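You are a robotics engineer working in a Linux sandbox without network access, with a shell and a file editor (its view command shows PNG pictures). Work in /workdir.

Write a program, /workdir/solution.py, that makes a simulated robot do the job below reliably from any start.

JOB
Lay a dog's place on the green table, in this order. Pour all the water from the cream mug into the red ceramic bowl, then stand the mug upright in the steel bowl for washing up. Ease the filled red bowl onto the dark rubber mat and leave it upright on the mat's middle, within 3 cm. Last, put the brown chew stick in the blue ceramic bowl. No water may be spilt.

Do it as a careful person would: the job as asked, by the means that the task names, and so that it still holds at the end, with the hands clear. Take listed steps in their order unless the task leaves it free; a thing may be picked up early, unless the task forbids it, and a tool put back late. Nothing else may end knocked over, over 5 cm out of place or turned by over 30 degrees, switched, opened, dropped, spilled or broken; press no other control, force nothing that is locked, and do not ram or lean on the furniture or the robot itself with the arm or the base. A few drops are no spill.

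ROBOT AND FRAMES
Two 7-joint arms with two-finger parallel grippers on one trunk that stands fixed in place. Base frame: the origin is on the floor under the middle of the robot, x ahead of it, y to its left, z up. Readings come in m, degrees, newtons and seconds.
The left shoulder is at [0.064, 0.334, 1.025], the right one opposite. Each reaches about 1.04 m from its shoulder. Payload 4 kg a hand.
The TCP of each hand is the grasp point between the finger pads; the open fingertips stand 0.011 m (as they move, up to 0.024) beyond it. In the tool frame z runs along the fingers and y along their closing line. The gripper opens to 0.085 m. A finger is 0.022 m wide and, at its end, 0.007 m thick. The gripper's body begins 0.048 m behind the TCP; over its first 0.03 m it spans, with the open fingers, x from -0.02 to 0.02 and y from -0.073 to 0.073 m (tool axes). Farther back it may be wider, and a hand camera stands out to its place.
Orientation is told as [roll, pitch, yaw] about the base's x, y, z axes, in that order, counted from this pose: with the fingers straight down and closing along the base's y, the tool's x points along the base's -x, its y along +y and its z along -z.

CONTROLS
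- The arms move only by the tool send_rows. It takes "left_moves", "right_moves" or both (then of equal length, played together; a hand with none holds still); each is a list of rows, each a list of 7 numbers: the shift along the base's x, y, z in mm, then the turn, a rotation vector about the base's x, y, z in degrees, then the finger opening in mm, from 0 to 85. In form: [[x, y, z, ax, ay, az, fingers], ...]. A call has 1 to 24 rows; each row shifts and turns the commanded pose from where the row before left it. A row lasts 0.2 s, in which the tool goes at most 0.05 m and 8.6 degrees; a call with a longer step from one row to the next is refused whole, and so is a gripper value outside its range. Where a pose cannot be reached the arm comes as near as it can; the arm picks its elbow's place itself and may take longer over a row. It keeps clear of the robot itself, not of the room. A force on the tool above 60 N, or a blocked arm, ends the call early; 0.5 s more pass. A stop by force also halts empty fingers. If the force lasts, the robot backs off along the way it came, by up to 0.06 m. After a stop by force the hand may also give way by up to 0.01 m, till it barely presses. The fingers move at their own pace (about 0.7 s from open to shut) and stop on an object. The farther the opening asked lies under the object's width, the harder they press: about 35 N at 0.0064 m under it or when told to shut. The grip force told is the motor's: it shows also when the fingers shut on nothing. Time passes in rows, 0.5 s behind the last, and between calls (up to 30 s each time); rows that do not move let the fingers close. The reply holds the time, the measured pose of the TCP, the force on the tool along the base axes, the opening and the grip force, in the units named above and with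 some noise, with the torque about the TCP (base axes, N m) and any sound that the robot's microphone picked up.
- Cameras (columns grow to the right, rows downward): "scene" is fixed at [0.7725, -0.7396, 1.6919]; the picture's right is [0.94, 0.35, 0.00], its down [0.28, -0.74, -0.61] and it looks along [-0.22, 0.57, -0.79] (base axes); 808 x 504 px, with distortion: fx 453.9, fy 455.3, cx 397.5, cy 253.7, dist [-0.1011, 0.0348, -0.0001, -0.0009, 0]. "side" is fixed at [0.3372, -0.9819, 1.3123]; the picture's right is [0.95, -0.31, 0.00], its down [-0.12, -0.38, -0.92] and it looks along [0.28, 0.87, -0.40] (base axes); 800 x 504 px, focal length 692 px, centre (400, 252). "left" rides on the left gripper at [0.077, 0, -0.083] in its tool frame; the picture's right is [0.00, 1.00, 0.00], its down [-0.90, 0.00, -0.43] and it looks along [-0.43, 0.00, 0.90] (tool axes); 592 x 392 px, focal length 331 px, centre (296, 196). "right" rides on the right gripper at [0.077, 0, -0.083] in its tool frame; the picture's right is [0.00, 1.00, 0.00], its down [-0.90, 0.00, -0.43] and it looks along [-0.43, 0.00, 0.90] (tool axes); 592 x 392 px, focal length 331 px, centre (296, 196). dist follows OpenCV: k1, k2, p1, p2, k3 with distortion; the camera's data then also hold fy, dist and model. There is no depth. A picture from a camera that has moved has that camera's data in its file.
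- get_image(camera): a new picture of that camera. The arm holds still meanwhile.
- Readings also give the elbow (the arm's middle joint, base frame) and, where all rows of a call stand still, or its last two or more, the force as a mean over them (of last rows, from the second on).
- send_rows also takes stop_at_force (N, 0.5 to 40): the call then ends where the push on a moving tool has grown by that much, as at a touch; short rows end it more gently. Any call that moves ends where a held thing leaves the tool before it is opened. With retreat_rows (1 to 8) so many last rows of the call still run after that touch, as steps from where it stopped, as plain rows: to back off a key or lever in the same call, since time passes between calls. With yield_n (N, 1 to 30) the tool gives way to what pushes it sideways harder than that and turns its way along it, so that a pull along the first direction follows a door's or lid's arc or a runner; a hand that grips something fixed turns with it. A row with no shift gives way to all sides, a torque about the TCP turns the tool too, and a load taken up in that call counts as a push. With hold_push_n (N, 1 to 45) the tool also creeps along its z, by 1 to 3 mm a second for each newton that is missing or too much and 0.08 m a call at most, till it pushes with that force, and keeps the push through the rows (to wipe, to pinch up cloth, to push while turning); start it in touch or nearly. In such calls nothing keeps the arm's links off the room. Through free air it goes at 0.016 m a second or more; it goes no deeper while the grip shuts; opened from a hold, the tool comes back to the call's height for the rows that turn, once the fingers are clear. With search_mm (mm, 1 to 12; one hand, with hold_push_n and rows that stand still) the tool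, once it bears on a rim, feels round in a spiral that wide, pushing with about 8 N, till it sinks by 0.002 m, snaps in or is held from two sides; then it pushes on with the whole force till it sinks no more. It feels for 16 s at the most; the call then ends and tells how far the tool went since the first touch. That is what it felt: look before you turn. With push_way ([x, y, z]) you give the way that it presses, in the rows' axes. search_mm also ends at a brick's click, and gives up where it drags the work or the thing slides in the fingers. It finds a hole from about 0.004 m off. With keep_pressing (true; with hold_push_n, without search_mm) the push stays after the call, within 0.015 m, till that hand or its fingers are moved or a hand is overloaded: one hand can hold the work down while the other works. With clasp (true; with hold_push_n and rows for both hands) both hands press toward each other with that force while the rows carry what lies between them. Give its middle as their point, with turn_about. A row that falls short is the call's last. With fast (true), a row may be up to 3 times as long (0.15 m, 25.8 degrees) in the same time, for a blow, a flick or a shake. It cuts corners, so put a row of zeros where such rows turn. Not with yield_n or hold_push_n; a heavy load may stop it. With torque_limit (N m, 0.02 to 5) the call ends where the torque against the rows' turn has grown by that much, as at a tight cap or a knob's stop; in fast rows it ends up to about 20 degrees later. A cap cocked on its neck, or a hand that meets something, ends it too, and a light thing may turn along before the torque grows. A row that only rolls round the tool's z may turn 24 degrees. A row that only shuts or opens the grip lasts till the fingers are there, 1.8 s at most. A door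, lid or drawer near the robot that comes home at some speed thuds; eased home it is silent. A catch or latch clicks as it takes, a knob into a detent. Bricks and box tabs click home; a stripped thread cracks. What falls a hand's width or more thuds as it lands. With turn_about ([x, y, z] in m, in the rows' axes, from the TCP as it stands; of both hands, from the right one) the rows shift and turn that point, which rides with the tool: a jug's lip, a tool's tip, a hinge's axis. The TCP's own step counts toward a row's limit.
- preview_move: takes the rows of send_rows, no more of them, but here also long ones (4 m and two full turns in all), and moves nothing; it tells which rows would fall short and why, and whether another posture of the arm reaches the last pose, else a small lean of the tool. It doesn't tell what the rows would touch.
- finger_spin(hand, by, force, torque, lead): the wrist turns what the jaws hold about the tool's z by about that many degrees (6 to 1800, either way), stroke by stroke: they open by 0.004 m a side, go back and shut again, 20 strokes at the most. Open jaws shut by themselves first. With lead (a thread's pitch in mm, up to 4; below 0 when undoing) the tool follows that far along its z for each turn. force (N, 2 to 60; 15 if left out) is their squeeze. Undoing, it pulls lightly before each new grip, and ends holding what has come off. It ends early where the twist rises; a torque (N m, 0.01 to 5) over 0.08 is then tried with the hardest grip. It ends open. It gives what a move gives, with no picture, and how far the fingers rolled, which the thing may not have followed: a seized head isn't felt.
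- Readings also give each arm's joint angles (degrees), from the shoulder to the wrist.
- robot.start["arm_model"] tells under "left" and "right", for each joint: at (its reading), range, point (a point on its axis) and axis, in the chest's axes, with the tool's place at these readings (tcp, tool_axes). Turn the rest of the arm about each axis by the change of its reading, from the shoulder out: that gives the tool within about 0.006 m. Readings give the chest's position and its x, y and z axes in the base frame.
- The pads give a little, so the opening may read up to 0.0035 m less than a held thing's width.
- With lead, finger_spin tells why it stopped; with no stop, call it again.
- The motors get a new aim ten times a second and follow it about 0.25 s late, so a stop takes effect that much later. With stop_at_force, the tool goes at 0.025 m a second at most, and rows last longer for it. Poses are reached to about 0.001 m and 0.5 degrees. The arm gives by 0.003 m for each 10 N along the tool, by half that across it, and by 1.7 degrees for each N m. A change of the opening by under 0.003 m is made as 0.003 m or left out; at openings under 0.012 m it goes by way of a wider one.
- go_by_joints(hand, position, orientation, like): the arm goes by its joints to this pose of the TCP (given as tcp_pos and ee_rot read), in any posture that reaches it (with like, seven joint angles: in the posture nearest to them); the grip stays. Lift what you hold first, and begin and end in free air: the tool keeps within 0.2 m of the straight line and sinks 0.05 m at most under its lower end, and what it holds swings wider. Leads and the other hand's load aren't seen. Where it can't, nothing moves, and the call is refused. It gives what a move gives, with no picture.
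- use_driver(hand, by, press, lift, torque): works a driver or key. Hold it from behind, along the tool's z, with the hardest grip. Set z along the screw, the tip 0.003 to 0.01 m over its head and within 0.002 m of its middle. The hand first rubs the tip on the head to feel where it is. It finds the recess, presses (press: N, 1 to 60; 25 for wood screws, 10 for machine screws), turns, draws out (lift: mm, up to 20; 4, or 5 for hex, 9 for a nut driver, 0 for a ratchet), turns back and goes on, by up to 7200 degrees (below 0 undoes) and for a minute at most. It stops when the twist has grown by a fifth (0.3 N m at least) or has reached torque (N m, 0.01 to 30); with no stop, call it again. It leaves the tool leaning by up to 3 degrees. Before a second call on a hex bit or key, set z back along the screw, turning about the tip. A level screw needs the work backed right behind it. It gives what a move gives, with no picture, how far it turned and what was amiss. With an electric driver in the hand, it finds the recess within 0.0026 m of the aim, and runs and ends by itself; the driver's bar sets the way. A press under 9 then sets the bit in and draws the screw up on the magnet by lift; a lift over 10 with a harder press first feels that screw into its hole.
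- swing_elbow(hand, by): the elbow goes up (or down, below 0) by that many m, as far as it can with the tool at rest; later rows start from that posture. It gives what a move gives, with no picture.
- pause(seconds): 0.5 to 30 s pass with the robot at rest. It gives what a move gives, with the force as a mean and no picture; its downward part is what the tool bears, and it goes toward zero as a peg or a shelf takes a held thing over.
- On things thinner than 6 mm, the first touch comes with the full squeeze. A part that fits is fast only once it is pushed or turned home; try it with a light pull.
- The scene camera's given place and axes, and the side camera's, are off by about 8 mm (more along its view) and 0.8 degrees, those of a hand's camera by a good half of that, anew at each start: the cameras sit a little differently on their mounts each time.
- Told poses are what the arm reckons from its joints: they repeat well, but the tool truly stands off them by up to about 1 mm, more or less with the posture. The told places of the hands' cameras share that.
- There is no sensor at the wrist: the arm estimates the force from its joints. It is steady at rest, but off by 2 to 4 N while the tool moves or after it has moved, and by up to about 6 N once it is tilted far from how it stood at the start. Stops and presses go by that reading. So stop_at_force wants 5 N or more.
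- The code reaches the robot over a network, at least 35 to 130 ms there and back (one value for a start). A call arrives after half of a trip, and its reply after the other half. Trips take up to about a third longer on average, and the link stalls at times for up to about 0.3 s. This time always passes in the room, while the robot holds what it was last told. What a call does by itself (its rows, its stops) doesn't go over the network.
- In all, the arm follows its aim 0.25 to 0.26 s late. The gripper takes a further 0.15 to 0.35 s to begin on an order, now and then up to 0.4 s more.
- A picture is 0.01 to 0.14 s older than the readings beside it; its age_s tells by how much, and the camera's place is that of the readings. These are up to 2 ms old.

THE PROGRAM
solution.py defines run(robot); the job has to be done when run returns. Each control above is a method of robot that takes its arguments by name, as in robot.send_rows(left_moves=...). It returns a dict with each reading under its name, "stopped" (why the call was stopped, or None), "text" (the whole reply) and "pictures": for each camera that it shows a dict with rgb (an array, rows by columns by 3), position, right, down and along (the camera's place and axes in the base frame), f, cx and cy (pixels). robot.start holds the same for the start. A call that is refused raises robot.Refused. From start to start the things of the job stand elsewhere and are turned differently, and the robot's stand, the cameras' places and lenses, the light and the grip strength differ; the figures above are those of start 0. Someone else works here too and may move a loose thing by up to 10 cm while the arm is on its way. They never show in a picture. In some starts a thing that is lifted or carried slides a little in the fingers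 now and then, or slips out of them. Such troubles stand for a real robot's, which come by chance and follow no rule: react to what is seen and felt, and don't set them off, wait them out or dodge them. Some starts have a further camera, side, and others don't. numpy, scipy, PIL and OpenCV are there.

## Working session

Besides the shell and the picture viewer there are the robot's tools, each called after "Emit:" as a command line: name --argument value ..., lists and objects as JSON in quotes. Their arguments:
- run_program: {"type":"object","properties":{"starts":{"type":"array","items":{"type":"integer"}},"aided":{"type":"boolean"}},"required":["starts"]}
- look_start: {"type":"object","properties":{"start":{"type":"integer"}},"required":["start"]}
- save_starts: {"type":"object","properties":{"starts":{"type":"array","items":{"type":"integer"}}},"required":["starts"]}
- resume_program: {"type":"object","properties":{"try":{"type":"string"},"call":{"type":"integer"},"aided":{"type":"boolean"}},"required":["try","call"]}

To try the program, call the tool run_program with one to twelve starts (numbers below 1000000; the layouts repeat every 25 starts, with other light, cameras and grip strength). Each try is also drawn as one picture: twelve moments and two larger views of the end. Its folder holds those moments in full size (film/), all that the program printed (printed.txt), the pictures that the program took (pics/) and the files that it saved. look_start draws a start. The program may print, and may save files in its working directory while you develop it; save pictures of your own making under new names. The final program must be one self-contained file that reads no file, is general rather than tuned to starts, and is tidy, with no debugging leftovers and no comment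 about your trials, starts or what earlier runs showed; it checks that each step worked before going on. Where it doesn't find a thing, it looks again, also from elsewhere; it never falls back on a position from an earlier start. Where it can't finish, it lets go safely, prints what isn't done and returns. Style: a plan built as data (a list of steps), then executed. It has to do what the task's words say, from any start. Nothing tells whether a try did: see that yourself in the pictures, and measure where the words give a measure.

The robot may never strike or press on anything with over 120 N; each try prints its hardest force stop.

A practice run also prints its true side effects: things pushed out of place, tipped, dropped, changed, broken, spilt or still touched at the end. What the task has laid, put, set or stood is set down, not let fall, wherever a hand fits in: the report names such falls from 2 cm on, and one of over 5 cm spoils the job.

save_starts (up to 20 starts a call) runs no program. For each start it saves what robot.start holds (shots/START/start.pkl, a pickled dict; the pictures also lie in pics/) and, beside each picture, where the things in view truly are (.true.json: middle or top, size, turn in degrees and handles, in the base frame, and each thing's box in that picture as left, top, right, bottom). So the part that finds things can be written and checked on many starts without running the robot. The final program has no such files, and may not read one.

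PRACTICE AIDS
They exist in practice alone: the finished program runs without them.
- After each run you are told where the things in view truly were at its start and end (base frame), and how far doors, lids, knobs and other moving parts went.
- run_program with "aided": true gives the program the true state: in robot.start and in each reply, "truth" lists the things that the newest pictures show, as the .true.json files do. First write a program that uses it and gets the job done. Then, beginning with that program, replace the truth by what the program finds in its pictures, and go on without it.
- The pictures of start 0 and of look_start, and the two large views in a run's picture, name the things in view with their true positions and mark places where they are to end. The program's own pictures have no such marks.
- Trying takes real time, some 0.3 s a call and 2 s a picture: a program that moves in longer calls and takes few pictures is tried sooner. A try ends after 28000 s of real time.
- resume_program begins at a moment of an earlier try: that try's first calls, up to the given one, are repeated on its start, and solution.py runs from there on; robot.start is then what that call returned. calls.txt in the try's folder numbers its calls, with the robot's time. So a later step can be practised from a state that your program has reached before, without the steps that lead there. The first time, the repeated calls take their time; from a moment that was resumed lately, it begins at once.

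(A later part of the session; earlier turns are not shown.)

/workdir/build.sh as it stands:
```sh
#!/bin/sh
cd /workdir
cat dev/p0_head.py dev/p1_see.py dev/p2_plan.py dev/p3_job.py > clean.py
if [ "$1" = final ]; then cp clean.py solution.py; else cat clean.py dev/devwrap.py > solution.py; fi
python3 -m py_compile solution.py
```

Emit:
run_program --starts '[50,51,52,53,54,55,56,57]' --aided true

```text
start 50: the program ran to its end; ended at 187 s after 90 calls; force stops 0; side effects: none; picture: runs/022_start50/film.png
truly, at the start (base frame, m): mug middle [0.488, -0.396, 0.847], turned -39.0 degrees; dog bowl middle [0.67, -0.305, 0.822], turned 180.0 degrees; dog bowl middle [0.78, -0.055, 0.824], turned 180.0 degrees; counter mat middle [0.56, -0.075, 0.801], turned -90.0 degrees; chew stick middle [0.912, -0.417, 0.807], turned -149.0 degrees; dog bowl middle [0.891, -0.257, 0.822], turned 70.0 degrees; coat mask pail handle middle [0.629, 0.12, 0.937], turned to 42.3 degrees (shut -100.0, open 100.0); coat mask pail middle [0.615, 0.155, 0.856], turned -158.0 degrees
truly, at the end (base frame, m): mug middle [0.488, -0.396, 0.847], turned -39.0 degrees; dog bowl middle [0.67, -0.305, 0.822], turned 180.0 degrees; dog bowl middle [0.78, -0.055, 0.824], turned 180.0 degrees; counter mat middle [0.56, -0.075, 0.801], turned -90.0 degrees; chew stick middle [0.892, -0.256, 0.824], turned -138.0 degrees; dog bowl middle [0.892, -0.256, 0.822], turned 70.0 degrees; bath front flap middle [0.378, -0.591, 0.801], turned to -0.0 degrees (shut 0.0, open 88.0)
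truly, parts that move: coat mask pail handle turns from -100 (shut) to 100 (open) degrees: 42.3 at the start, 42.3 to 42.3 on the way, 42.3 at the end; bath front flap turns from 0 (shut) to 88 (open) degrees: -0 at the start, -0 to -0 on the way, -0 at the end; coat balm pail handle turns from -100 (shut) to 100 (open) degrees: 100 at the start, 100 to 100 on the way, 100 at the end
[0] look  [14] put t [33]   EMULATED drop of the stick
[35]   setback: the stick has slipped out of the fingers
[35] look  [52] put t [67]   slide stick 4.2 mm 0.7 deg
[75] look  [90] the d real 255 s, cpu 15 s, 301 MB

start 51: the program ran to its end; ended at 224 s after 113 calls; force stops 0; side effects: none; picture: runs/022_start51/film.png
truly, at the start (base frame, m): mug middle [0.406, -0.036, 0.847], turned -85.0 degrees; dog bowl middle [0.589, -0.088, 0.822], turned -56.0 degrees; dog bowl middle [0.705, 0.19, 0.824], turned 180.0 degrees; counter mat middle [0.485, 0.17, 0.801], turned -90.0 degrees; chew stick middle [0.832, -0.172, 0.807], turned 65.0 degrees; dog bowl middle [0.822, -0.014, 0.822], turned 96.0 degrees; coat mask pail handle middle [0.554, 0.365, 0.937], turned to 42.3 degrees (shut -100.0, open 100.0); coat mask pail middle [0.54, 0.4, 0.856], turned -158.0 degrees
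truly, at the end (base frame, m): mug middle [0.704, 0.176, 0.851], turned -97.0 degrees; dog bowl middle [0.589, -0.088, 0.822], turned -56.0 degrees; dog bowl middle [0.706, 0.188, 0.824], turned -179.0 degrees; counter mat middle [0.485, 0.17, 0.801], turned -90.0 degrees; chew stick middle [0.832, -0.172, 0.807], turned 65.0 degrees; dog bowl middle [0.822, -0.014, 0.822], turned 96.0 degrees; coat mask pail handle middle [0.554, 0.365, 0.937], turned to 42.3 degrees (shut -100.0, open 100.0); bath front flap middle [0.378, -0.541, 0.801], turned to -0.0 degrees (shut 0.0, open 88.0)
truly, parts that move: coat mask pail handle turns from -100 (shut) to 100 (open) degrees: 42.3 at the start, 42.3 to 42.3 on the way, 42.3 at the end; bath front flap turns from 0 (shut) to 88 (open) degrees: -0 at the start, -0 to -0 on the way, -0 at the end; coat balm pail handle turns from -100 (shut) to 100 (open) degrees: 100 at the start, 100 to 100 on the way, 100 at the end
[0] look  [14] pour  [30]   slide mug 3.1 mm 0.2 deg
[44] stand [53]   EMULATED drop of the mug
[55]   setback: the mug has slipped out of the fingers
[55] look  [71] stand [87]   slide mug 5.3 mm 0.6 deg
[99] look  [113] the d real 416 s, cpu 21 s, 300 MB

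start 52: the program ran to its end; ended at 186 s after 92 calls; force stops 0; side effects: none; picture: runs/022_start52/film.png
truly, at the start (base frame, m): mug middle [0.349, -0.208, 0.847], turned -180.0 degrees; dog bowl middle [0.535, -0.174, 0.822], turned 80.0 degrees; dog bowl middle [0.64, 0.14, 0.824], turned 180.0 degrees; counter mat middle [0.403, 0.086, 0.801], turned -95.0 degrees; chew stick middle [0.799, -0.218, 0.807], turned 36.0 degrees; dog bowl middle [0.71, -0.03, 0.822], turned 180.0 degrees; coat mask pail handle middle [0.489, 0.315, 0.937], turned to 42.3 degrees (shut -100.0, open 100.0); coat mask pail middle [0.475, 0.35, 0.856], turned -158.0 degrees
truly, at the end (base frame, m): mug middle [0.349, -0.208, 0.847], turned -180.0 degrees; dog bowl middle [0.535, -0.174, 0.822], turned 80.0 degrees; dog bowl middle [0.64, 0.14, 0.824], turned 180.0 degrees; counter mat middle [0.403, 0.086, 0.801], turned -95.0 degrees; chew stick middle [0.709, -0.03, 0.825], turned 34.0 degrees; dog bowl middle [0.71, -0.03, 0.822], turned -180.0 degrees; coat mask pail handle middle [0.489, 0.315, 0.937], turned to 42.3 degrees (shut -100.0, open 100.0); bath front flap middle [0.428, -0.591, 0.801], turned to -0.0 degrees (shut 0.0, open 88.0); shampoo bottle middle [0.09, -0.675, 0.876], turned 180.0 degrees; coat mask pail middle [0.475, 0.35, 0.856], turned -158.0 degrees
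truly, parts that move: coat mask pail handle turns from -100 (shut) to 100 (open) degrees: 42.3 at the start, 42.3 to 42.3 on the way, 42.3 at the end; bath front flap turns from 0 (shut) to 88 (open) degrees: -0 at the start, -0 to -0 on the way, -0 at the end; coat balm pail handle turns from -100 (shut) to 100 (open) degrees: 100 at the start, 100 to 100 on the way, 100 at the end
[0] look  [14] put t [34]   EMULATED drop of the stick
[36]   setback: the stick has slipped out of the fingers
[36] look  [54] put t [69]   slide stick 4.2 mm 2.2 deg
[77] look  [92] the d real 253 s, cpu 16 s, 297 MB

start 53: the program ran to its end; ended at 218 s after 108 calls; force stops 0; side effects: none; picture: runs/022_start53/film.png
truly, at the start (base frame, m): mug middle [0.482, -0.279, 0.847], turned 21.0 degrees; dog bowl middle [0.67, -0.201, 0.822], turned -180.0 degrees; dog bowl middle [0.821, 0.044, 0.824], turned 5.0 degrees; counter mat middle [0.56, 0.029, 0.801], turned -90.0 degrees; chew stick middle [0.876, -0.269, 0.807], turned 2.0 degrees; dog bowl middle [0.857, -0.144, 0.822], turned -174.0 degrees; coat mask pail handle middle [0.629, 0.224, 0.937], turned to 42.3 degrees (shut -100.0, open 100.0); coat mask pail middle [0.615, 0.259, 0.856], turned -158.0 degrees
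truly, at the end (base frame, m): mug middle [0.834, 0.05, 0.851], turned 24.0 degrees; dog bowl middle [0.67, -0.201, 0.822], turned 180.0 degrees; dog bowl middle [0.821, 0.044, 0.824], turned 5.0 degrees; counter mat middle [0.56, 0.029, 0.801], turned -90.0 degrees; chew stick middle [0.876, -0.269, 0.807], turned 2.0 degrees; dog bowl middle [0.857, -0.144, 0.822], turned -174.0 degrees; bath front flap middle [0.378, -0.591, 0.801], turned to -0.0 degrees (shut 0.0, open 88.0)
truly, parts that move: coat mask pail handle turns from -100 (shut) to 100 (open) degrees: 42.3 at the start, 42.3 to 42.3 on the way, 42.3 at the end; bath front flap turns from 0 (shut) to 88 (open) degrees: -0 at the start, -0 to -0 on the way, -0 at the end; coat balm pail handle turns from -100 (shut) to 100 (open) degrees: 100 at the start, 100 to 100 on the way, 100 at the end
[0] look  [14] pour  [43] stand [45]   slide mug 3.2 mm 2.3 deg
[48]   EMULATED drop of the mug
[50]   setback: the mug has slipped out of the fingers
[50] look  [66] stand [82]   slide mug 9.3 mm 3.1 deg
[84]   slide mug 10.5 mm 3.1 deg
[94] look  [108] the d real 396 s, cpu 17 s, 301 MB

start 54: the program ran to its end; ended at 341 s after 148 calls; force stops 0; side effects: none; picture: runs/022_start54/film.png
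truly, at the start (base frame, m): mug middle [0.428, -0.062, 0.847], turned -90.0 degrees; dog bowl middle [0.591, -0.041, 0.822], turned -1.0 degrees; dog bowl middle [0.73, 0.186, 0.824], turned 180.0 degrees; counter mat middle [0.51, 0.166, 0.801], turned -90.0 degrees; chew stick middle [0.799, -0.157, 0.807], turned -102.0 degrees; dog bowl middle [0.8, 0.016, 0.822], turned 180.0 degrees; coat mask pail handle middle [0.579, 0.361, 0.937], turned to 42.3 degrees (shut -100.0, open 100.0)
truly, at the end (base frame, m): mug middle [0.428, -0.062, 0.847], turned -90.0 degrees; dog bowl middle [0.591, -0.041, 0.822], turned -1.0 degrees; dog bowl middle [0.73, 0.186, 0.824], turned 180.0 degrees; counter mat middle [0.51, 0.166, 0.801], turned -90.0 degrees; chew stick middle [0.797, 0.017, 0.824], turned -35.0 degrees; dog bowl middle [0.797, 0.019, 0.822], turned 179.0 degrees; coat mask pail handle middle [0.579, 0.361, 0.937], turned to 42.3 degrees (shut -100.0, open 100.0); bath front flap middle [0.328, -0.641, 0.801], turned to -0.0 degrees (shut 0.0, open 88.0)
truly, parts that move: coat mask pail handle turns from -100 (shut) to 100 (open) degrees: 42.3 at the start, 42.3 to 42.3 on the way, 42.3 at the end; bath front flap turns from 0 (shut) to 88 (open) degrees: -0 at the start, -0 to -0 on the way, -0 at the end; coat balm pail handle turns from -100 (shut) to 100 (open) degrees: 100 at the start, 100 to 100 on the way, 100 at the end
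[0] look  [14] put t [23]   setback: the stick has been moved
[23] look  [38] put t [53]   slide stick 7.7 mm 4.6 deg
[54]   stop: stopped in row 5 (right hand): the held thing left the tool; the commanded pose is now the measured one
[54]   setback: stopped in row 5 (right hand): the held thing left the tool; the commanded pose is now the measured one
[54] look  [71] put t [86]   slide stick 6.4 mm 4.6 deg
[91]   slide stick 3.4 mm 1.7 deg
[91]   EMULATED drop of the stick
[93]   setback: the stick has slipped out of the fingers
[93] look  [110] put t [133] look  [148] the d real 437 s, cpu 24 s, 294 MB

start 55: the program ran to its end; ended at 226 s after 99 calls; force stops 0; side effects: none; picture: runs/022_start55/film.png
truly, at the start (base frame, m): mug middle [0.433, -0.045, 0.847], turned -115.0 degrees; dog bowl middle [0.62, 0.034, 0.822], turned -180.0 degrees; dog bowl middle [0.73, 0.284, 0.824], turned -180.0 degrees; counter mat middle [0.51, 0.264, 0.801], turned -90.0 degrees; chew stick middle [0.788, -0.035, 0.807], turned 54.0 degrees; dog bowl middle [0.8, 0.114, 0.822], turned -180.0 degrees; coat mask pail handle middle [0.579, 0.459, 0.937], turned to 42.3 degrees (shut -100.0, open 100.0); coat mask pail middle [0.565, 0.494, 0.856], turned -158.0 degrees
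truly, at the end (base frame, m): mug middle [0.747, 0.267, 0.851], turned -110.0 degrees; dog bowl middle [0.62, 0.034, 0.822], turned 180.0 degrees; dog bowl middle [0.732, 0.284, 0.824], turned -180.0 degrees; counter mat middle [0.51, 0.264, 0.801], turned -90.0 degrees; chew stick middle [0.788, -0.035, 0.807], turned 54.0 degrees; dog bowl middle [0.8, 0.114, 0.822], turned -180.0 degrees; coat mask pail handle middle [0.579, 0.459, 0.937], turned to 42.3 degrees (shut -100.0, open 100.0); bath front flap middle [0.328, -0.591, 0.801], turned to -0.0 degrees (shut 0.0, open 88.0)
truly, parts that move: coat mask pail handle turns from -100 (shut) to 100 (open) degrees: 42.3 at the start, 42.3 to 42.3 on the way, 42.3 at the end; bath front flap turns from 0 (shut) to 88 (open) degrees: -0 at the start, -0 to -0 on the way, -0 at the end; coat balm pail handle turns from -100 (shut) to 100 (open) degrees: 100 at the start, 100 to 100 on the way, 100 at the end
[0] look  [14] pour  [36]   slide mug 3.4 mm 0.1 deg
[43] stand [49]   EMULATED drop of the mug
[51]   setback: the mug has slipped out of the fingers
[51] look  [67] stand [81]   setback: the right hand fell short of its goal
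[81] look  [82]   setback: the right hand fell short of its goal
[82] look  [99] the d real 367 s, cpu 18 s, 304 MB

start 56: the program ran to its end; ended at 198 s after 90 calls; force stops 0; side effects: chew stick was let fall 4 cm into its place; picture: runs/022_start56/film.png
truly, at the start (base frame, m): mug middle [0.5, -0.267, 0.847], turned 150.0 degrees; dog bowl middle [0.67, -0.176, 0.822], turned 180.0 degrees; dog bowl middle [0.78, 0.074, 0.824], turned 180.0 degrees; counter mat middle [0.56, 0.054, 0.801], turned -90.0 degrees; chew stick middle [0.9, -0.276, 0.807], turned -140.0 degrees; dog bowl middle [0.888, -0.134, 0.822], turned 96.0 degrees; coat mask pail handle middle [0.629, 0.249, 0.937], turned to 42.3 degrees (shut -100.0, open 100.0); coat mask pail middle [0.615, 0.284, 0.856], turned -158.0 degrees; bath front flap middle [0.378, -0.541, 0.801], turned to -0.0 degrees (shut 0.0, open 88.0)
truly, at the end (base frame, m): mug middle [0.5, -0.267, 0.847], turned 150.0 degrees; dog bowl middle [0.67, -0.176, 0.822], turned 180.0 degrees; dog bowl middle [0.78, 0.074, 0.824], turned 180.0 degrees; counter mat middle [0.56, 0.054, 0.801], turned -90.0 degrees; chew stick middle [0.888, -0.133, 0.825], turned -151.0 degrees; dog bowl middle [0.887, -0.135, 0.822], turned 96.0 degrees; bath front flap middle [0.378, -0.541, 0.801], turned to -0.0 degrees (shut 0.0, open 88.0)
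truly, parts that move: coat mask pail handle turns from -100 (shut) to 100 (open) degrees: 42.3 at the start, 42.3 to 42.3 on the way, 42.3 at the end; bath front flap turns from 0 (shut) to 88 (open) degrees: -0 at the start, -0 to -0 on the way, -0 at the end; coat balm pail handle turns from -100 (shut) to 100 (open) degrees: 100 at the start, 100 to 100 on the way, 100 at the end
[0] look  [14] put t [33]   EMULATED drop of the stick
[35]   setback: the stick has slipped out of the fingers
[35] look  [52] put t [75] look  [90] the d real 275 s, cpu 15 s, 300 MB

start 57: the program ran to its end; ended at 211 s after 112 calls; force stops 0; side effects: none; picture: runs/022_start57/film.png
truly, at the start (base frame, m): mug middle [0.441, -0.283, 0.847], turned 15.0 degrees; dog bowl middle [0.62, -0.186, 0.822], turned 180.0 degrees; dog bowl middle [0.702, 0.062, 0.824], turned -94.0 degrees; counter mat middle [0.51, 0.044, 0.801], turned -90.0 degrees; chew stick middle [0.82, -0.254, 0.807], turned -167.0 degrees; dog bowl middle [0.862, -0.127, 0.822], turned 8.0 degrees; coat mask pail handle middle [0.579, 0.239, 0.937], turned to 42.3 degrees (shut -100.0, open 100.0); coat mask pail middle [0.565, 0.274, 0.856], turned -158.0 degrees
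truly, at the end (base frame, m): mug middle [0.702, 0.073, 0.851], turned 95.0 degrees; dog bowl middle [0.62, -0.186, 0.822], turned 180.0 degrees; dog bowl middle [0.702, 0.062, 0.824], turned -94.0 degrees; counter mat middle [0.51, 0.044, 0.801], turned -90.0 degrees; chew stick middle [0.82, -0.254, 0.807], turned -167.0 degrees; dog bowl middle [0.862, -0.127, 0.822], turned 8.0 degrees; bath front flap middle [0.328, -0.591, 0.801], turned to -0.0 degrees (shut 0.0, open 88.0)
truly, parts that move: coat mask pail handle turns from -100 (shut) to 100 (open) degrees: 42.3 at the start, 42.3 to 42.3 on the way, 42.3 at the end; bath front flap turns from 0 (shut) to 88 (open) degrees: -0 at the start, -0 to -0 on the way, -0 at the end; coat balm pail handle turns from -100 (shut) to 100 (open) degrees: 100 at the start, 100 to 100 on the way, 100 at the end
[0] look  [14] pour  [47] stand [49]   slide mug 2.4 mm 4.9 deg
[52]   EMULATED drop of the mug
[54]   setback: the mug has slipped out of the fingers
[54] look  [70] stand [86]   slide mug 13.8 mm 5.9 deg
[88]   slide mug 11.4 mm 4.8 deg
[98] look  [112] the d real 365 s, cpu 17 s, 303 MB
```

```bash
cd /workdir && ./build.sh final && wc -l solution.py && cat dev/p0_head.py dev/p3_job.py
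```

```text
1558 solution.py
"""Lay a dog's place: pour the mug into the red bowl, stand the mug in the steel bowl,
ease the red bowl onto the mat and put the chew stick in the blue bowl.

Lengths are in metres and angles in degrees (joint angles in radians). A pose is a 4 x 4 matrix
in the base frame. Every motion is first rehearsed on a model of the arm and of the room.
"""
from collections import Counter
from dataclasses import dataclass, field, replace
from itertools import product
from typing import Callable

import cv2
import numpy as np
from scipy.optimize import least_squares
from scipy.spatial.transform import Rotation

HANDS = ("right", "left")
TABLE_Z = 0.80
OPEN = 0.085


@dataclass(frozen=True)
class Vessel:
    """An upright round thing."""
    radius: float
    foot_radius: float
    height: float
    floor: float


VESSELS = {
    "mug": Vessel(0.040, 0.038, 0.094, 0.006),
    "red bowl": Vessel(0.075, 0.052, 0.045, 0.005),
    "blue bowl": Vessel(0.075, 0.052, 0.045, 0.005),
    "steel bowl": Vessel(0.080, 0.056, 0.048, 0.002),
}
MUG, BOWL = VESSELS["mug"], VESSELS["red bowl"]
HANDLE_REACH = 0.077
MAT_SIZE = (0.26, 0.19, 0.002)
STICK_SIZE = (0.12, 0.016, 0.016)


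@dataclass(frozen=True)
class Home:
    """Where a thing belongs: on what, how near to its middle it rests on it, and how high above the table."""
    support: str
    reach: float
    lift: float


HOMES = {
    "mug": Home("steel bowl", 0.04, 0.004),
    "red bowl": Home("mat", 0.08, MAT_SIZE[2]),
    "stick": Home("blue bowl", 0.05, 0.016),
}


class Setback(Exception):
    """A step did not go as planned; it may be tried again."""


class Moved(Setback):
    """A thing has been moved, so that the motion has to be planned anew."""


class Impossible(Exception):
    """The job cannot be taken any further."""


# ---------------------------------------------------------------- geometry

def shift(x=0.0, y=0.0, z=0.0):
    pose = np.eye(4)
    pose[:3, 3] = x, y, z
    return pose


def turn(axis, degrees):
    i, j = {"x": (1, 2), "y": (2, 0), "z": (0, 1)}[axis]
    c, s = np.cos(np.radians(degrees)), np.sin(np.radians(degrees))
    pose = np.eye(4)
    pose[i, i], pose[i, j], pose[j, i], pose[j, j] = c, -s, s, c
    return pose


def nudge(values):
    """The pose given by a shift and a rotation vector (radians)."""
    pose = shift(*values[:3])
    pose[:3, :3] = cv2.Rodrigues(np.array(values[3:6]))[0]
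    return pose


def standing(xy, height=0.0, yaw=0.0):
    """The pose of an upright thing whose foot is `height` above the table."""
    return shift(xy[0], xy[1], TABLE_Z + height) @ turn("z", yaw)


def leaning(lean):
    """Fingers down, then leant toward +x, with the hand's camera on the upper side."""
    return turn("y", -lean) @ turn("x", 180)


def raised(pose, height):
    return shift(z=height) @ pose


def carry_points(pose, points):
    return np.asarray(points) @ np.swapaxes(pose[..., :3, :3], -1, -2) + pose[..., None, :3, 3]


def wrap(degrees, period=360.0):
    return (degrees + period / 2) % period - period / 2


def heading(degrees):
    return np.stack([np.cos(np.radians(degrees)), np.sin(np.radians(degrees))], axis=-1)


def bearing(vector):
    return np.degrees(np.arctan2(vector[1], vector[0]))


def yaw_of(pose):
    return bearing(pose[:2, 0])


def tilt_of(pose):
    return np.degrees(np.arccos(np.clip(pose[2, 2], -1, 1)))


def distance(a, b):
    return float(np.linalg.norm(np.asarray(a) - b))


def differ(a, b, length, angle):
    """Whether two poses lie more than a length or an angle apart."""
    return Path([a, b]).durations(length, angle)[0] > 1


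def at_height(xy, z):
    """Points with one more coordinate."""
    return np.concatenate([xy, np.full(xy.shape[:-1] + (1,), z)], axis=-1)


def grid(low, high, step):
    return np.stack(np.meshgrid(*(np.arange(a, b, step) for a, b in zip(low, high)), indexing="ij"), axis=-1)


def ring(radius, z=0.0, count=72):
    return np.c_[radius * heading(np.arange(count) * 360 / count), np.full(count, z)]


class Path:
    """Straight moves and shortest turns through a list of poses."""

    def __init__(self, poses):
        self.poses = np.array(poses)
        axes = self.poses[:, :3, :3]
        self.shifts = np.diff(self.poses[:, :3, 3], axis=0)
        self.turns = Rotation.from_matrix(axes[1:] @ axes[:-1].transpose(0, 2, 1)).as_rotvec()

    def durations(self, speed, turn_speed):
        return np.maximum(np.linalg.norm(self.shifts, axis=1) / speed,
                          np.degrees(np.linalg.norm(self.turns, axis=1)) / turn_speed) + 1e-9

    def at(self, times, durations):
        index = np.interp(times, np.r_[0, np.cumsum(durations)], np.arange(len(self.poses)))
        leg = np.minimum(index.astype(int), len(durations) - 1)
        part = (index - leg)[:, None]
        poses = self.poses[leg]
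        poses[:, :3, :3] = Rotation.from_rotvec(self.turns[leg] * part).as_matrix() @ poses[:, :3, :3]
        poses[:, :3, 3] += self.shifts[leg] * part
        return poses

    def steps(self, length=0.035, angle=9.0):
        durations = self.durations(length, angle)
        count = int(np.ceil(durations.sum()))
        return self.at(np.arange(1, count + 1) * durations.sum() / count, durations)



# ---------------------------------------------------------------- the robot

class Rig:
    """The robot's controls, in terms of poses."""
    ROW_TIME = 0.2

    def __init__(self, robot):
        self.robot, self.state = robot, dict(robot.start)
        self.arms = {hand: Arm(robot.start, hand) for hand in HANDS}
        self.asked = dict.fromkeys(HANDS, OPEN)

    def call(self, control, **arguments):
        try:
            reply = getattr(self.robot, control)(**arguments)
        except self.robot.Refused as refusal:
            raise Setback(f"{control} was refused: {refusal}") from refusal
        self.state.update(reply)
        return reply

    def pose(self, hand):
        pose = shift(*self.state[f"{hand}_tcp_pos"])
        pose[:3, :3] = Rotation.from_euler("xyz", self.state[f"{hand}_ee_rot"], degrees=True).as_matrix()
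        return pose @ turn("y", 180)

    def joints(self, hand):
        return np.radians(self.state[f"{hand}_joint angles"])

    def width(self, hand):
        return self.state[f"{hand}_opening"]

    def upward_force(self, hand):
        return self.state[f"{hand}_wrist_force"][2]

    def balls(self, hand):
        """Balls round the arm and its hand, as they stand."""
        _, points, _ = self.arms[hand].frames(self.joints(hand)[None])
        balls = hand_balls(self.width(hand))
        links = np.r_[link_points(points)[0], [[*points[0, 0, :2], z] for z in (0.8, 0.9)]]
        return np.r_[np.c_[carry_points(self.pose(hand), balls[:, :3]), balls[:, 3]], at_height(links, 0.06)]

    def send(self, hand, rows, touch=None):
        arguments = {f"{hand}_moves": at_height(rows, self.asked[hand] * 1000).tolist()}
        if touch:
            arguments["stop_at_force"] = touch
        return self.call("send_rows", **arguments)["stopped"]

    def move(self, hand, poses, speed=0.2, turn_speed=35.0, touch=None):
        """Go through the poses, starting and stopping softly. With touch (N), tell whether a touch ended it."""
        path = Path([self.pose(hand), *poses])
        durations = path.durations(speed * self.ROW_TIME, turn_speed * self.ROW_TIME)
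        calls = int(np.ceil(durations.sum() / 21))
        share = durations.sum() / calls
        count = int(np.ceil(share)) + 3
        pace = np.minimum(4, np.minimum(np.arange(1, count + 1), np.arange(count, 0, -1)))
        for call in range(calls):
            goals = path.at((call + np.cumsum(pace) / pace.sum()) * share, durations)
            rows = Path([self.pose(hand), *goals])
            stopped = self.send(hand, np.c_[rows.shifts * 1000, np.degrees(rows.turns)], touch)
            if stopped and touch:
                return True
            if stopped:
                raise Setback(stopped)
            if differ(self.pose(hand), goals[-1], 0.008, 3.0):
                raise Setback(f"the {hand} hand fell short of its goal")
        return False

    def grip(self, hand, opening):
        if opening != self.asked[hand]:
            self.asked[hand] = opening
            self.send(hand, np.zeros((1, 6)))

    def repose(self, hand, pose, joints):
        """Go by the joints to a pose in free air, in the given posture; tell whether there was a way."""
        if np.abs(joints - self.joints(hand)).max() < 0.05:
            return True
        angles = Rotation.from_matrix((pose @ turn("y", 180))[:3, :3]).as_euler("xyz", degrees=True)
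        try:
            reply = self.call("go_by_joints", hand=hand, position=pose[:3, 3].tolist(), orientation=angles.tolist(),
                              like=np.degrees(joints).tolist())
        except Setback:
            return False
        if reply["stopped"]:
            raise Setback(reply["stopped"])
        return True


# ---------------------------------------------------------------- handling things

@dataclass(frozen=True)
class Handling:
    """How a thing is taken and carried."""
    opening: float      # of the fingers on their way to the thing
    grip: float         # the opening asked for in the grip
    widths: tuple       # the least and the most that the opening reads in a good grip
    slack: tuple        # the slide and the tilt in the fingers that call for a new grip
    speed: float
    turn_speed: float
    balls: np.ndarray


HANDLING = {
    "mug": Handling(OPEN, 0.0, (0.072, 0.083), (0.012, 18.0), 0.09, 22.0,
                    at_height(np.r_[ring(0.034, 0.005, 12), ring(0.034, 0.089, 12)], 0.005)),
    "red bowl": Handling(0.030, 0.0, (0.002, 0.012), (0.009, 12.0), 0.05, 12.0,
                         at_height(np.r_[ring(0.070, 0.040, 24), ring(0.047, 0.005, 16)], 0.005)),
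    # The stick is brittle, so the fingers do not shut on it with their full force.
    "stick": Handling(0.032, 0.011, (0.0125, 0.024), (0.020, 25.0), 0.12, 30.0,
                      np.array([(x, 0, 0.008, 0.008) for x in np.linspace(-0.052, 0.052, 7)])),
}
STANDOFF = 0.10         # from a grasp back along the fingers
JUST_CLEAR = 0.017      # height of a thing that is carried low
OVER_BOWLS = 0.063      # height of a thing that is carried over the bowls
GUARD_FORCE, TOUCH_FORCE = 8.0, 6.0
LEG_TIME = 3.0          # seconds of carrying between two looks at the load


@dataclass
class Hold:
    """A thing in a hand, with the tool's pose in the thing's frame: as it was taken, and now."""
    name: str
    hand: str
    first_grasp: np.ndarray
    grasp: np.ndarray

    @property
    def spoilt(self):
        """Whether the thing has slid or tipped too far in the fingers. A turn about its own axis does no harm."""
        slide, tilt = HANDLING[self.name].slack
        before, now = ((np.hypot(*grasp[:2, 3]), grasp[2, 3]) for grasp in (self.first_grasp, self.grasp))
        return distance(before, now) > slide or tilt_of(self.first_grasp @ np.linalg.inv(self.grasp)) > tilt


def other(hand):
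    return HANDS[1 - HANDS.index(hand)]


def choose(courses, purpose):
    if not courses:
        raise Setback(f"no way was found to {purpose}")
    return best(courses, 1)[0]


def level(pose, height):
    """The upright pose over the same spot, at a height above the table."""
    return standing(pose[:2, 3], height, yaw_of(pose))


class Job:
    """What is known of the robot and the table, and the motions that all steps share."""

    def __init__(self, robot):
        self.rig, self.eyes = Rig(robot), Eyes(robot.start)
        self.hold = None
        self.surveyed = self.poured = False
        self.set_down, self.tried = set(), []
        self.eyes.see_table([self.view(camera, picture) for camera, picture in robot.start["pictures"].items()])

    # Looking

    def view(self, camera, picture):
        view = self.eyes.view(camera, picture)
        for hand in HANDS:
            view.hide(self.rig.balls(hand))
        return view

    def look(self, camera):
        return self.view(camera, self.rig.call("get_image", camera=camera)["pictures"][camera])

    def watch(self, name, planned, view):
        """Tell whether the view, or else a fixed camera, shows a thing; it must be near its planned pose."""
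        for camera in (None, *self.eyes.fixed_cameras):
            view = self.look(camera) if camera else view
            if self.hold:
                view.clear = view.without(carry_points(self.held_pose(), SHAPES[self.hold.name].hull(0.004)))
            if self.eyes.follow(name, view):
                if differ(planned, self.eyes.pose(name), 0.010, 10.0):
                    raise Moved(f"the {name} has been moved")
                return True
        return False

    def survey(self, lookouts):
        """Look down on the table from each hand's lookouts; return the names of the things that were not found."""
        views = [self.look(camera) for camera in self.eyes.fixed_cameras]
        for hand, spots in lookouts.items():
            for ahead, aside, yaw in spots:
                if self.go_near(hand, standing(self.eyes.table.mean(axis=0) + [ahead, aside], 0.39, yaw) @ leaning(25)):
                    views.append(self.look(hand))
            self.park(hand)
        return self.eyes.survey(views)

    # Rehearsing

    def room(self, hand, ignored=None):
        tubes = []
        for name in sorted(set(self.eyes.places) - {ignored, "mat", self.hold and self.hold.name}):
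            pose = self.eyes.pose(name)
            if name == "stick":
                parts = [(x, -1.0, 0.011) for x in np.linspace(-0.052, 0.052, 7)]
            elif name == "mug":
                parts = [(0.0, -1.0, MUG.radius), (HANDLE_REACH - 0.012, -1.0, 0.014)]
            else:
                parts = [(0.0, VESSELS[name].radius - 0.018, VESSELS[name].radius)]
            tubes += [(*(pose @ [x, 0, 0, 1])[:2], inner, outer, pose[2, 3] + SHAPES[name].height)
                      for x, inner, outer in parts]
        mast = [(0.0, 0.0, z, 0.06) for z in np.arange(0.8, 1.8, 0.1)]
        return Room(self.eyes.table, self.eyes.clutter, tubes, np.r_[mast, self.rig.balls(other(hand))])

    def here(self, hand):
        grasp = self.hold.grasp if self.hold else np.eye(4)
        return [Course(self.rig.arms[hand], self.rig.joints(hand), self.rig.pose(hand), grasp)]

    def ways_up(self, course):
        """Ways from a low pose to the free air, away from the wall, where the arm may change its posture."""
        x, _, z = course.pose[:3, 3]
        back = min(0.0, self.eyes.table[1, 0] - 0.30 - x)
        for height, outward in product((1.09, 1.16), (0.0, 0.08)):
            away = course.pose[:2, 3] - course.arm.shoulder[:2]
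            aside = outward * away / np.linalg.norm(away) if back == 0 else (back, 0.0)
            rise = max(height - z, 0.0)
            poses = [raised(course.pose, min(rise, 0.06)), shift(*aside, rise) @ course.pose]
< truncated lines 404-525 >
...  # only the mug's dark floor shows how it has pivoted, and the water hides that
        fits = (fit_grasp(view, edges, pivot, tool, hold.grasp, reach) for reach in (0.005, 0.012, 0.024))
        grasp, share = max(fits, key=lambda fit: fit[1])
        if share > 0.55 and differ(grasp, hold.grasp, 0.003, 3.0):
            hold.grasp = grasp
        return view

    def bring(self, poses, target=None, speed=None, turn_speed=None):
        """Carry the held thing through the poses, with a look at it after each leg.

        On the way to a target, the grip has to stay good and the target in its place; tell whether it was last seen.
        """
        hold, handling = self.hold, HANDLING[self.hold.name]
        pace = speed or handling.speed, turn_speed or handling.turn_speed
        planned = target and self.eyes.pose(target)
        path = Path([self.held_pose(), *poses])
        durations = path.durations(*pace)
        seen = False
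        for times in np.linspace(0, durations.sum(), 16 * int(np.ceil(durations.sum() / LEG_TIME)) + 1)[1:].reshape(-1, 16):
            self.rig.move(hold.hand, path.at(times, durations) @ hold.grasp, *pace)
            view = self.look_at_load()
            if target and hold.spoilt:
                raise Setback(f"the {hold.name} is sliding out of the fingers")
            seen = target and self.watch(target, planned, view)
        return seen

    def travel(self, route, target=None):
        """Carry the held thing from stop to stop; tell at which of them the target was seen."""
        return [self.bring([stop], target) for index, stop in enumerate(route, 1)
                if index == len(route) or differ(self.held_pose(), stop, 0.004, 4.0)]

    def lower(self, lift):
        """Lower the held thing until it bears on something; tell whether it then rests `lift` above the table."""
        hold, goal = self.hold, level(self.held_pose(), lift)
        stops = [(raised(goal, 0.010), 0.025)] * bool(self.held_pose()[2, 3] > goal[2, 3] + 0.015)
        for pose, speed in (*stops, (raised(goal, -0.004), 0.008)):
            if self.rig.move(hold.hand, [pose @ hold.grasp], speed, 10.0, TOUCH_FORCE):
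                break
        if not self.still_held():
            raise Setback(f"the {hold.name} has slipped out of the fingers")
        if self.held_pose()[2, 3] < goal[2, 3] + 0.015:
            self.set_down.add(hold.name)
        return hold.name in self.set_down

    def let_go(self):
        """Open the fingers and draw back along them."""
        hold, pose = self.hold, self.held_pose()
        self.eyes.places[hold.name] = np.r_[pose[:2, 3], yaw_of(pose)]
        self.hold, self.surveyed = None, False
        self.rig.grip(hold.hand, HANDLING[hold.name].opening)
        self.rig.move(hold.hand, [self.rig.pose(hold.hand) @ shift(z=-STANDOFF)], 0.06)

    def set_home(self):
        """Set the held thing down on the support that it is over."""
        if not self.lower(HOMES[self.hold.name].lift):
            raise Setback(f"the {self.hold.name} met something on its way down")
        self.let_go()

    def way_to_free_spot(self):
        """The route of the held thing to a free spot nearby; it is empty if the thing is at one, or none is reached."""
        hold, start = self.hold, self.held_pose()
        room, spots = self.room(hold.hand), grid(start[:2, 3] - 0.24, start[:2, 3] + 0.25, 0.03).reshape(-1, 2)
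        gaps = room.free_floor(spots) - HANDLE_REACH

        def options(_):
            for (spot, gap), height in product(zip(spots[gaps > 0], gaps[gaps > 0]), (JUST_CLEAR, OVER_BOWLS)):
                route = [level(start, height), standing(spot, height, yaw_of(start))]
                cost = 3 * distance(spot, start[:2, 3]) + 8 * max(0.04 - gap, 0) + 3 * abs(TABLE_Z + height - start[2, 3])
                yield route, cost, {"route": route}

        if start[2, 3] < TABLE_Z + JUST_CLEAR + 0.005 or room.free_floor(start[:2, 3]) > HANDLE_REACH + 0.005:
            return []
        courses = best(self.leave(self.carry(self.here(hold.hand), hold.name, options), hold.name, 0.0), 1)
        return courses[0]["route"] if courses else []

    def put_down(self):
        """Set the held thing down where it can be taken anew."""
        if self.still_held():
            self.travel(self.way_to_free_spot())
            self.lower(0.0)
        self.let_go()


# ---------------------------------------------------------------- the steps

# Rounds of lookouts (ahead, aside, yaw), counted from the table's middle. Differing yaws show how a camera is mounted.
LOOKOUTS = ({"right": ((-0.04, -0.22, -25), (-0.04, -0.16, 45)), "left": ((-0.04, 0.05, 25), (-0.04, -0.08, -45))},
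            {"right": ((-0.14, -0.02, 0), (0.0, -0.32, 0)), "left": ((-0.12, -0.20, -20), (0.0, 0.0, 0))},
            {"right": ((-0.16, -0.36, -30), (-0.05, 0.0, 60)), "left": ((-0.05, 0.25, 0), (-0.16, 0.10, -60))})


def survey_table(job):
    job.clear_hands()
    for lookouts in LOOKOUTS:
        if not (missing := job.survey(lookouts)):
            job.surveyed = True
            return
    raise Impossible("nowhere to be seen: " + ", ".join(missing))


def miss_from_home(job, name, points=((0.0, 0.0, 0.0),)):
    """How far points of a thing that has been set down lie from the middle of its support."""
    support = HOMES[name].support
    if name not in job.set_down or not {name, support} <= job.eyes.places.keys():
        return np.inf
    return max(distance(point[:2], job.eyes.places[support][:2]) for point in carry_points(job.eyes.pose(name), points))


# The mug

DRY_TILTS, LAST_TILT = (0, 28, 54), 112
POUR_RATE = 20.0        # degrees a second; the mug tips in one sweep, since a trickle runs back along its wall


def mug_grasps():
    """Round the mug's body from aslant above, with the handle ahead of the hand or under it."""
    return [(turn("z", side + off) @ shift(z=0.073) @ leaning(45), abs(off) / 500)
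            for side, off in product((0, 180), range(-42, 43, 12))]


def pour_poses(bowl, lip, yaw, swing, tilts):
    """Poses of the mug as it tips over its lip, which stays near the bowl's middle.

    lip is counted from the handle. The mug may swing round as it tips, so that the wrist mainly rolls.
    """
    poses = []
    for tilt in tilts:
        way = yaw + lip + swing * tilt
        height = OVER_BOWLS + max(MUG.height * np.cos(np.radians(tilt)), 0.014)
        poses.append(standing(bowl[:2] - 0.016 * heading(way), height, way) @ turn("y", tilt)
                     @ shift(-MUG.radius, 0, -MUG.height) @ turn("z", -lip))
    return poses


def ways_to_pour(job, courses):
    bowl, tilts = job.eyes.places["red bowl"], np.linspace(0, LAST_TILT, 11)

    def options(course):
        start, facing = course.thing, bearing(course.grasp[:2, 2])
        for side, turned, swing in product((-1, 1), range(-140, 141, 20), (0.0, 0.7)):
            pour = (facing + 50 * side, yaw_of(start) + turned, swing * side)
            if abs(wrap(pour[0])) > 55:
                yield [level(start, OVER_BOWLS), *pour_poses(bowl, *pour, tilts)], abs(turned) / 700, {"pour": pour}

    def back(course):
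        return [(pour_poses(bowl, *course["pour"], tilts[::-1]), 0.0, {})]

    return job.carry(best(job.carry(courses, "mug", options), 40), "mug", back)


def ways_to_steel_bowl(job, courses):
    """The mug stops short of the bowl, which it then hides, and stands a little off its middle to make room for the handle."""
    def options(course):
        start = course.thing
        for turned in range(-150, 151, 15):
            yaw = yaw_of(start) + turned
            over = standing(job.eyes.places["steel bowl"][:2] - 0.005 * heading(yaw), OVER_BOWLS, yaw)
            short = shift(*(-0.07 * heading(bearing((over @ course.grasp)[:2, 2])))) @ over
            route = [level(start, OVER_BOWLS), short, over]
            yield route, abs(turned) / 900, {"route": route}

    return job.leave(job.carry(courses, "mug", options), "mug", HOMES["mug"].lift)


def pour_water(job):
    def onward(courses):
        return ways_to_steel_bowl(job, ways_to_pour(job, courses))

    def poses(first, last):
        return pour_poses(bowl, *pour, np.linspace(first, last, 2 + int(abs(last - first) / 5)))

    job.take("mug", mug_grasps(), onward)
    courses = ways_to_pour(job, job.here(job.hold.hand))
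    pour = choose(ways_to_steel_bowl(job, courses) or courses, "pour with this grasp")["pour"]
    bowl = job.eyes.places["red bowl"].copy()
    seen = job.travel([level(job.held_pose(), OVER_BOWLS), poses(0, 0)[0]], "red bowl")[-1:]
    try:
        seen += [job.bring(poses(first, last), "red bowl") for first, last in zip(DRY_TILTS, DRY_TILTS[1:])]
        if not any(seen):
            raise Setback("no camera shows the red bowl under the mug")
        job.rig.move(job.hold.hand, np.array(poses(DRY_TILTS[-1], LAST_TILT)) @ job.hold.grasp,
                     turn_speed=POUR_RATE * np.hypot(1, pour[2]))
        job.rig.call("pause", seconds=2.5)
    finally:
        if job.still_held():
            job.bring(poses(tilt_of(job.held_pose()), 0), speed=0.15, turn_speed=30.0)
    job.poured = not mug_shows_water(job.look_at_load(), job.held_pose())


def stand_mug(job):
    job.take("mug", mug_grasps(), lambda courses: ways_to_steel_bowl(job, courses))
    course = choose(ways_to_steel_bowl(job, job.here(job.hold.hand)), "reach the steel bowl with this grasp")
    if not any(job.travel(course["route"], "steel bowl")[-2:]):
        raise Setback("no camera shows the steel bowl before the mug")
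    job.set_home()


# The red bowl

def bowl_grasps():
    """A pinch of the rim, leaning like the bowl's wall."""
    return [(turn("z", way) @ shift(-0.0725, 0, 0.046) @ leaning(16.5) @ turn("z", side), 0.0)
            for way, side in product(range(0, 360, 20), (-90, 90))]


def ways_to_mat(job, courses):
    """The bowl goes just clear of the table, round what is in its way, and over it only if it has to."""
    mat = job.eyes.places["mat"][:2]

    def options(course):
        start, yaw = course.thing[:2, 3], yaw_of(course.thing)
        across = heading(bearing(mat - start) + 90)
        for bend, height, turned in product((0, -0.05, 0.05, -0.1, 0.1), (JUST_CLEAR, OVER_BOWLS), (0, -30, 30)):
            route = [standing(start, height, yaw), standing((start + mat) / 2 + bend * across, height, yaw + turned / 2),
                     standing(mat, height, yaw + turned)]
            yield route, 2 * abs(bend) + 12 * (height - JUST_CLEAR) + abs(turned) / 400, {"route": route}

    return job.leave(job.carry(courses, "red bowl", options), "red bowl", HOMES["red bowl"].lift)


def ease_bowl(job):
    """In short legs, since a bowl that has slid down onto the table would shove the mat along."""
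    job.take("red bowl", bowl_grasps(), lambda courses: ways_to_mat(job, courses))
    hand = job.hold.hand
    course = choose(ways_to_mat(job, job.here(hand)), "reach the mat with this grasp")
    forces = [job.rig.upward_force(hand)]
    for stop in Path([job.held_pose(), *course["route"]]).steps(0.022, 6.0):
        try:
            job.bring([stop], "mat")
        except Moved as moved:
            raise Setback(f"{moved}, perhaps by the red bowl") from moved
        forces.append(job.rig.upward_force(hand))
        if forces[-1] > np.median(forces[:-1]) + 3.5:
            raise Setback("the red bowl no longer hangs free")
    job.set_home()


# The stick

STICK_ENDS = [(side * STICK_SIZE[0] / 2, 0.0, 0.0) for side in (-1, 1)]


def stick_grasps():
    """Across the stick, with the finger tips just above the table; a lean along the stick is preferred to a roll."""
    tips = np.array([(x, side * (width / 2 + 0.005), reach) for x, side in product((-0.009, 0.009), (-1, 1))
                     for width, reach in ((HANDLING["stick"].opening, 0.022), (STICK_SIZE[1], 0.0235))])
    grasps = []
    for way, along, lean, roll in product((0, 180), (0, -0.02), (0, 15, 30, 42, 54), range(-32, 33, 8)):
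        grasp = turn("z", way) @ shift(along, 0, STICK_SIZE[2] / 2) @ turn("x", roll) @ leaning(lean)
        back = (0.002 - carry_points(grasp, tips)[:, 2].min()) / -grasp[2, 2]
        grasps.append((grasp @ shift(z=-back), abs(roll) / 40 + lean / 400 + abs(along) * 3))
    return grasps


def ways_to_blue_bowl(job, courses):
    def options(course):
        for turned in range(-120, 121, 15):
            route = [level(course.thing, OVER_BOWLS),
                     standing(job.eyes.places["blue bowl"], OVER_BOWLS, yaw_of(course.thing) + turned)]
            yield route, abs(turned) / 900, {"route": route}

    return job.leave(job.carry(courses, "stick", options), "stick", HOMES["stick"].lift)


def put_stick(job):
    job.take("stick", stick_grasps(), lambda courses: ways_to_blue_bowl(job, courses))
    course = choose(ways_to_blue_bowl(job, job.here(job.hold.hand)), "reach the blue bowl with this grasp")
    if not job.travel(course["route"], "blue bowl")[-1]:
        raise Setback("no camera shows the blue bowl under the stick")
    job.set_home()


# ---------------------------------------------------------------- the plan

@dataclass(frozen=True)
class Step:
    """An action, the check that it has worked, and how often it may be tried."""
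    name: str
    action: Callable[[Job], None]
    done: Callable[[Job], bool]
    tries: int = 7


PLAN = [
    Step("look over the table with the hands clear", survey_table, lambda job: job.surveyed, tries=35),
    Step("pour the water into the red bowl", pour_water, lambda job: job.poured),
    Step("stand the mug in the steel bowl", stand_mug, lambda job: miss_from_home(job, "mug") < 0.022),
    Step("ease the red bowl onto the mat", ease_bowl, lambda job: miss_from_home(job, "red bowl") < 0.018),
    Step("put the stick in the blue bowl", put_stick, lambda job: miss_from_home(job, "stick", STICK_ENDS) < BOWL.radius),
]


def execute(plan, job):
    """Keep doing the first step whose check fails. Letting go of a thing, or a setback, calls for a new look."""
    tries = Counter()
    while step := next((step for step in plan if not step.done(job)), None):
        tries[step] += 1
        if tries[step] > step.tries:
            raise Impossible(f"tried {step.tries} times to {step.name}")
        print(step.name)
        try:
            step.action(job)
        except Setback as setback:
            print(f"  setback: {setback}")
            if not (job.hold and isinstance(setback, Moved)):
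                job.surveyed = False


def let_go_safely(job):
    for _ in range(3):
        try:
            return job.clear_hands()
        except Setback as setback:
            print(f"  setback: {setback}")


def run(robot):
    job = Job(robot)
    try:
        execute(PLAN, job)
        print("the dog's place is laid")
    except Impossible as reason:
        let_go_safely(job)
        print(f"giving up: {reason}")
        print("not done: " + "; ".join(step.name for step in PLAN[1:] if not step.done(job)))
```

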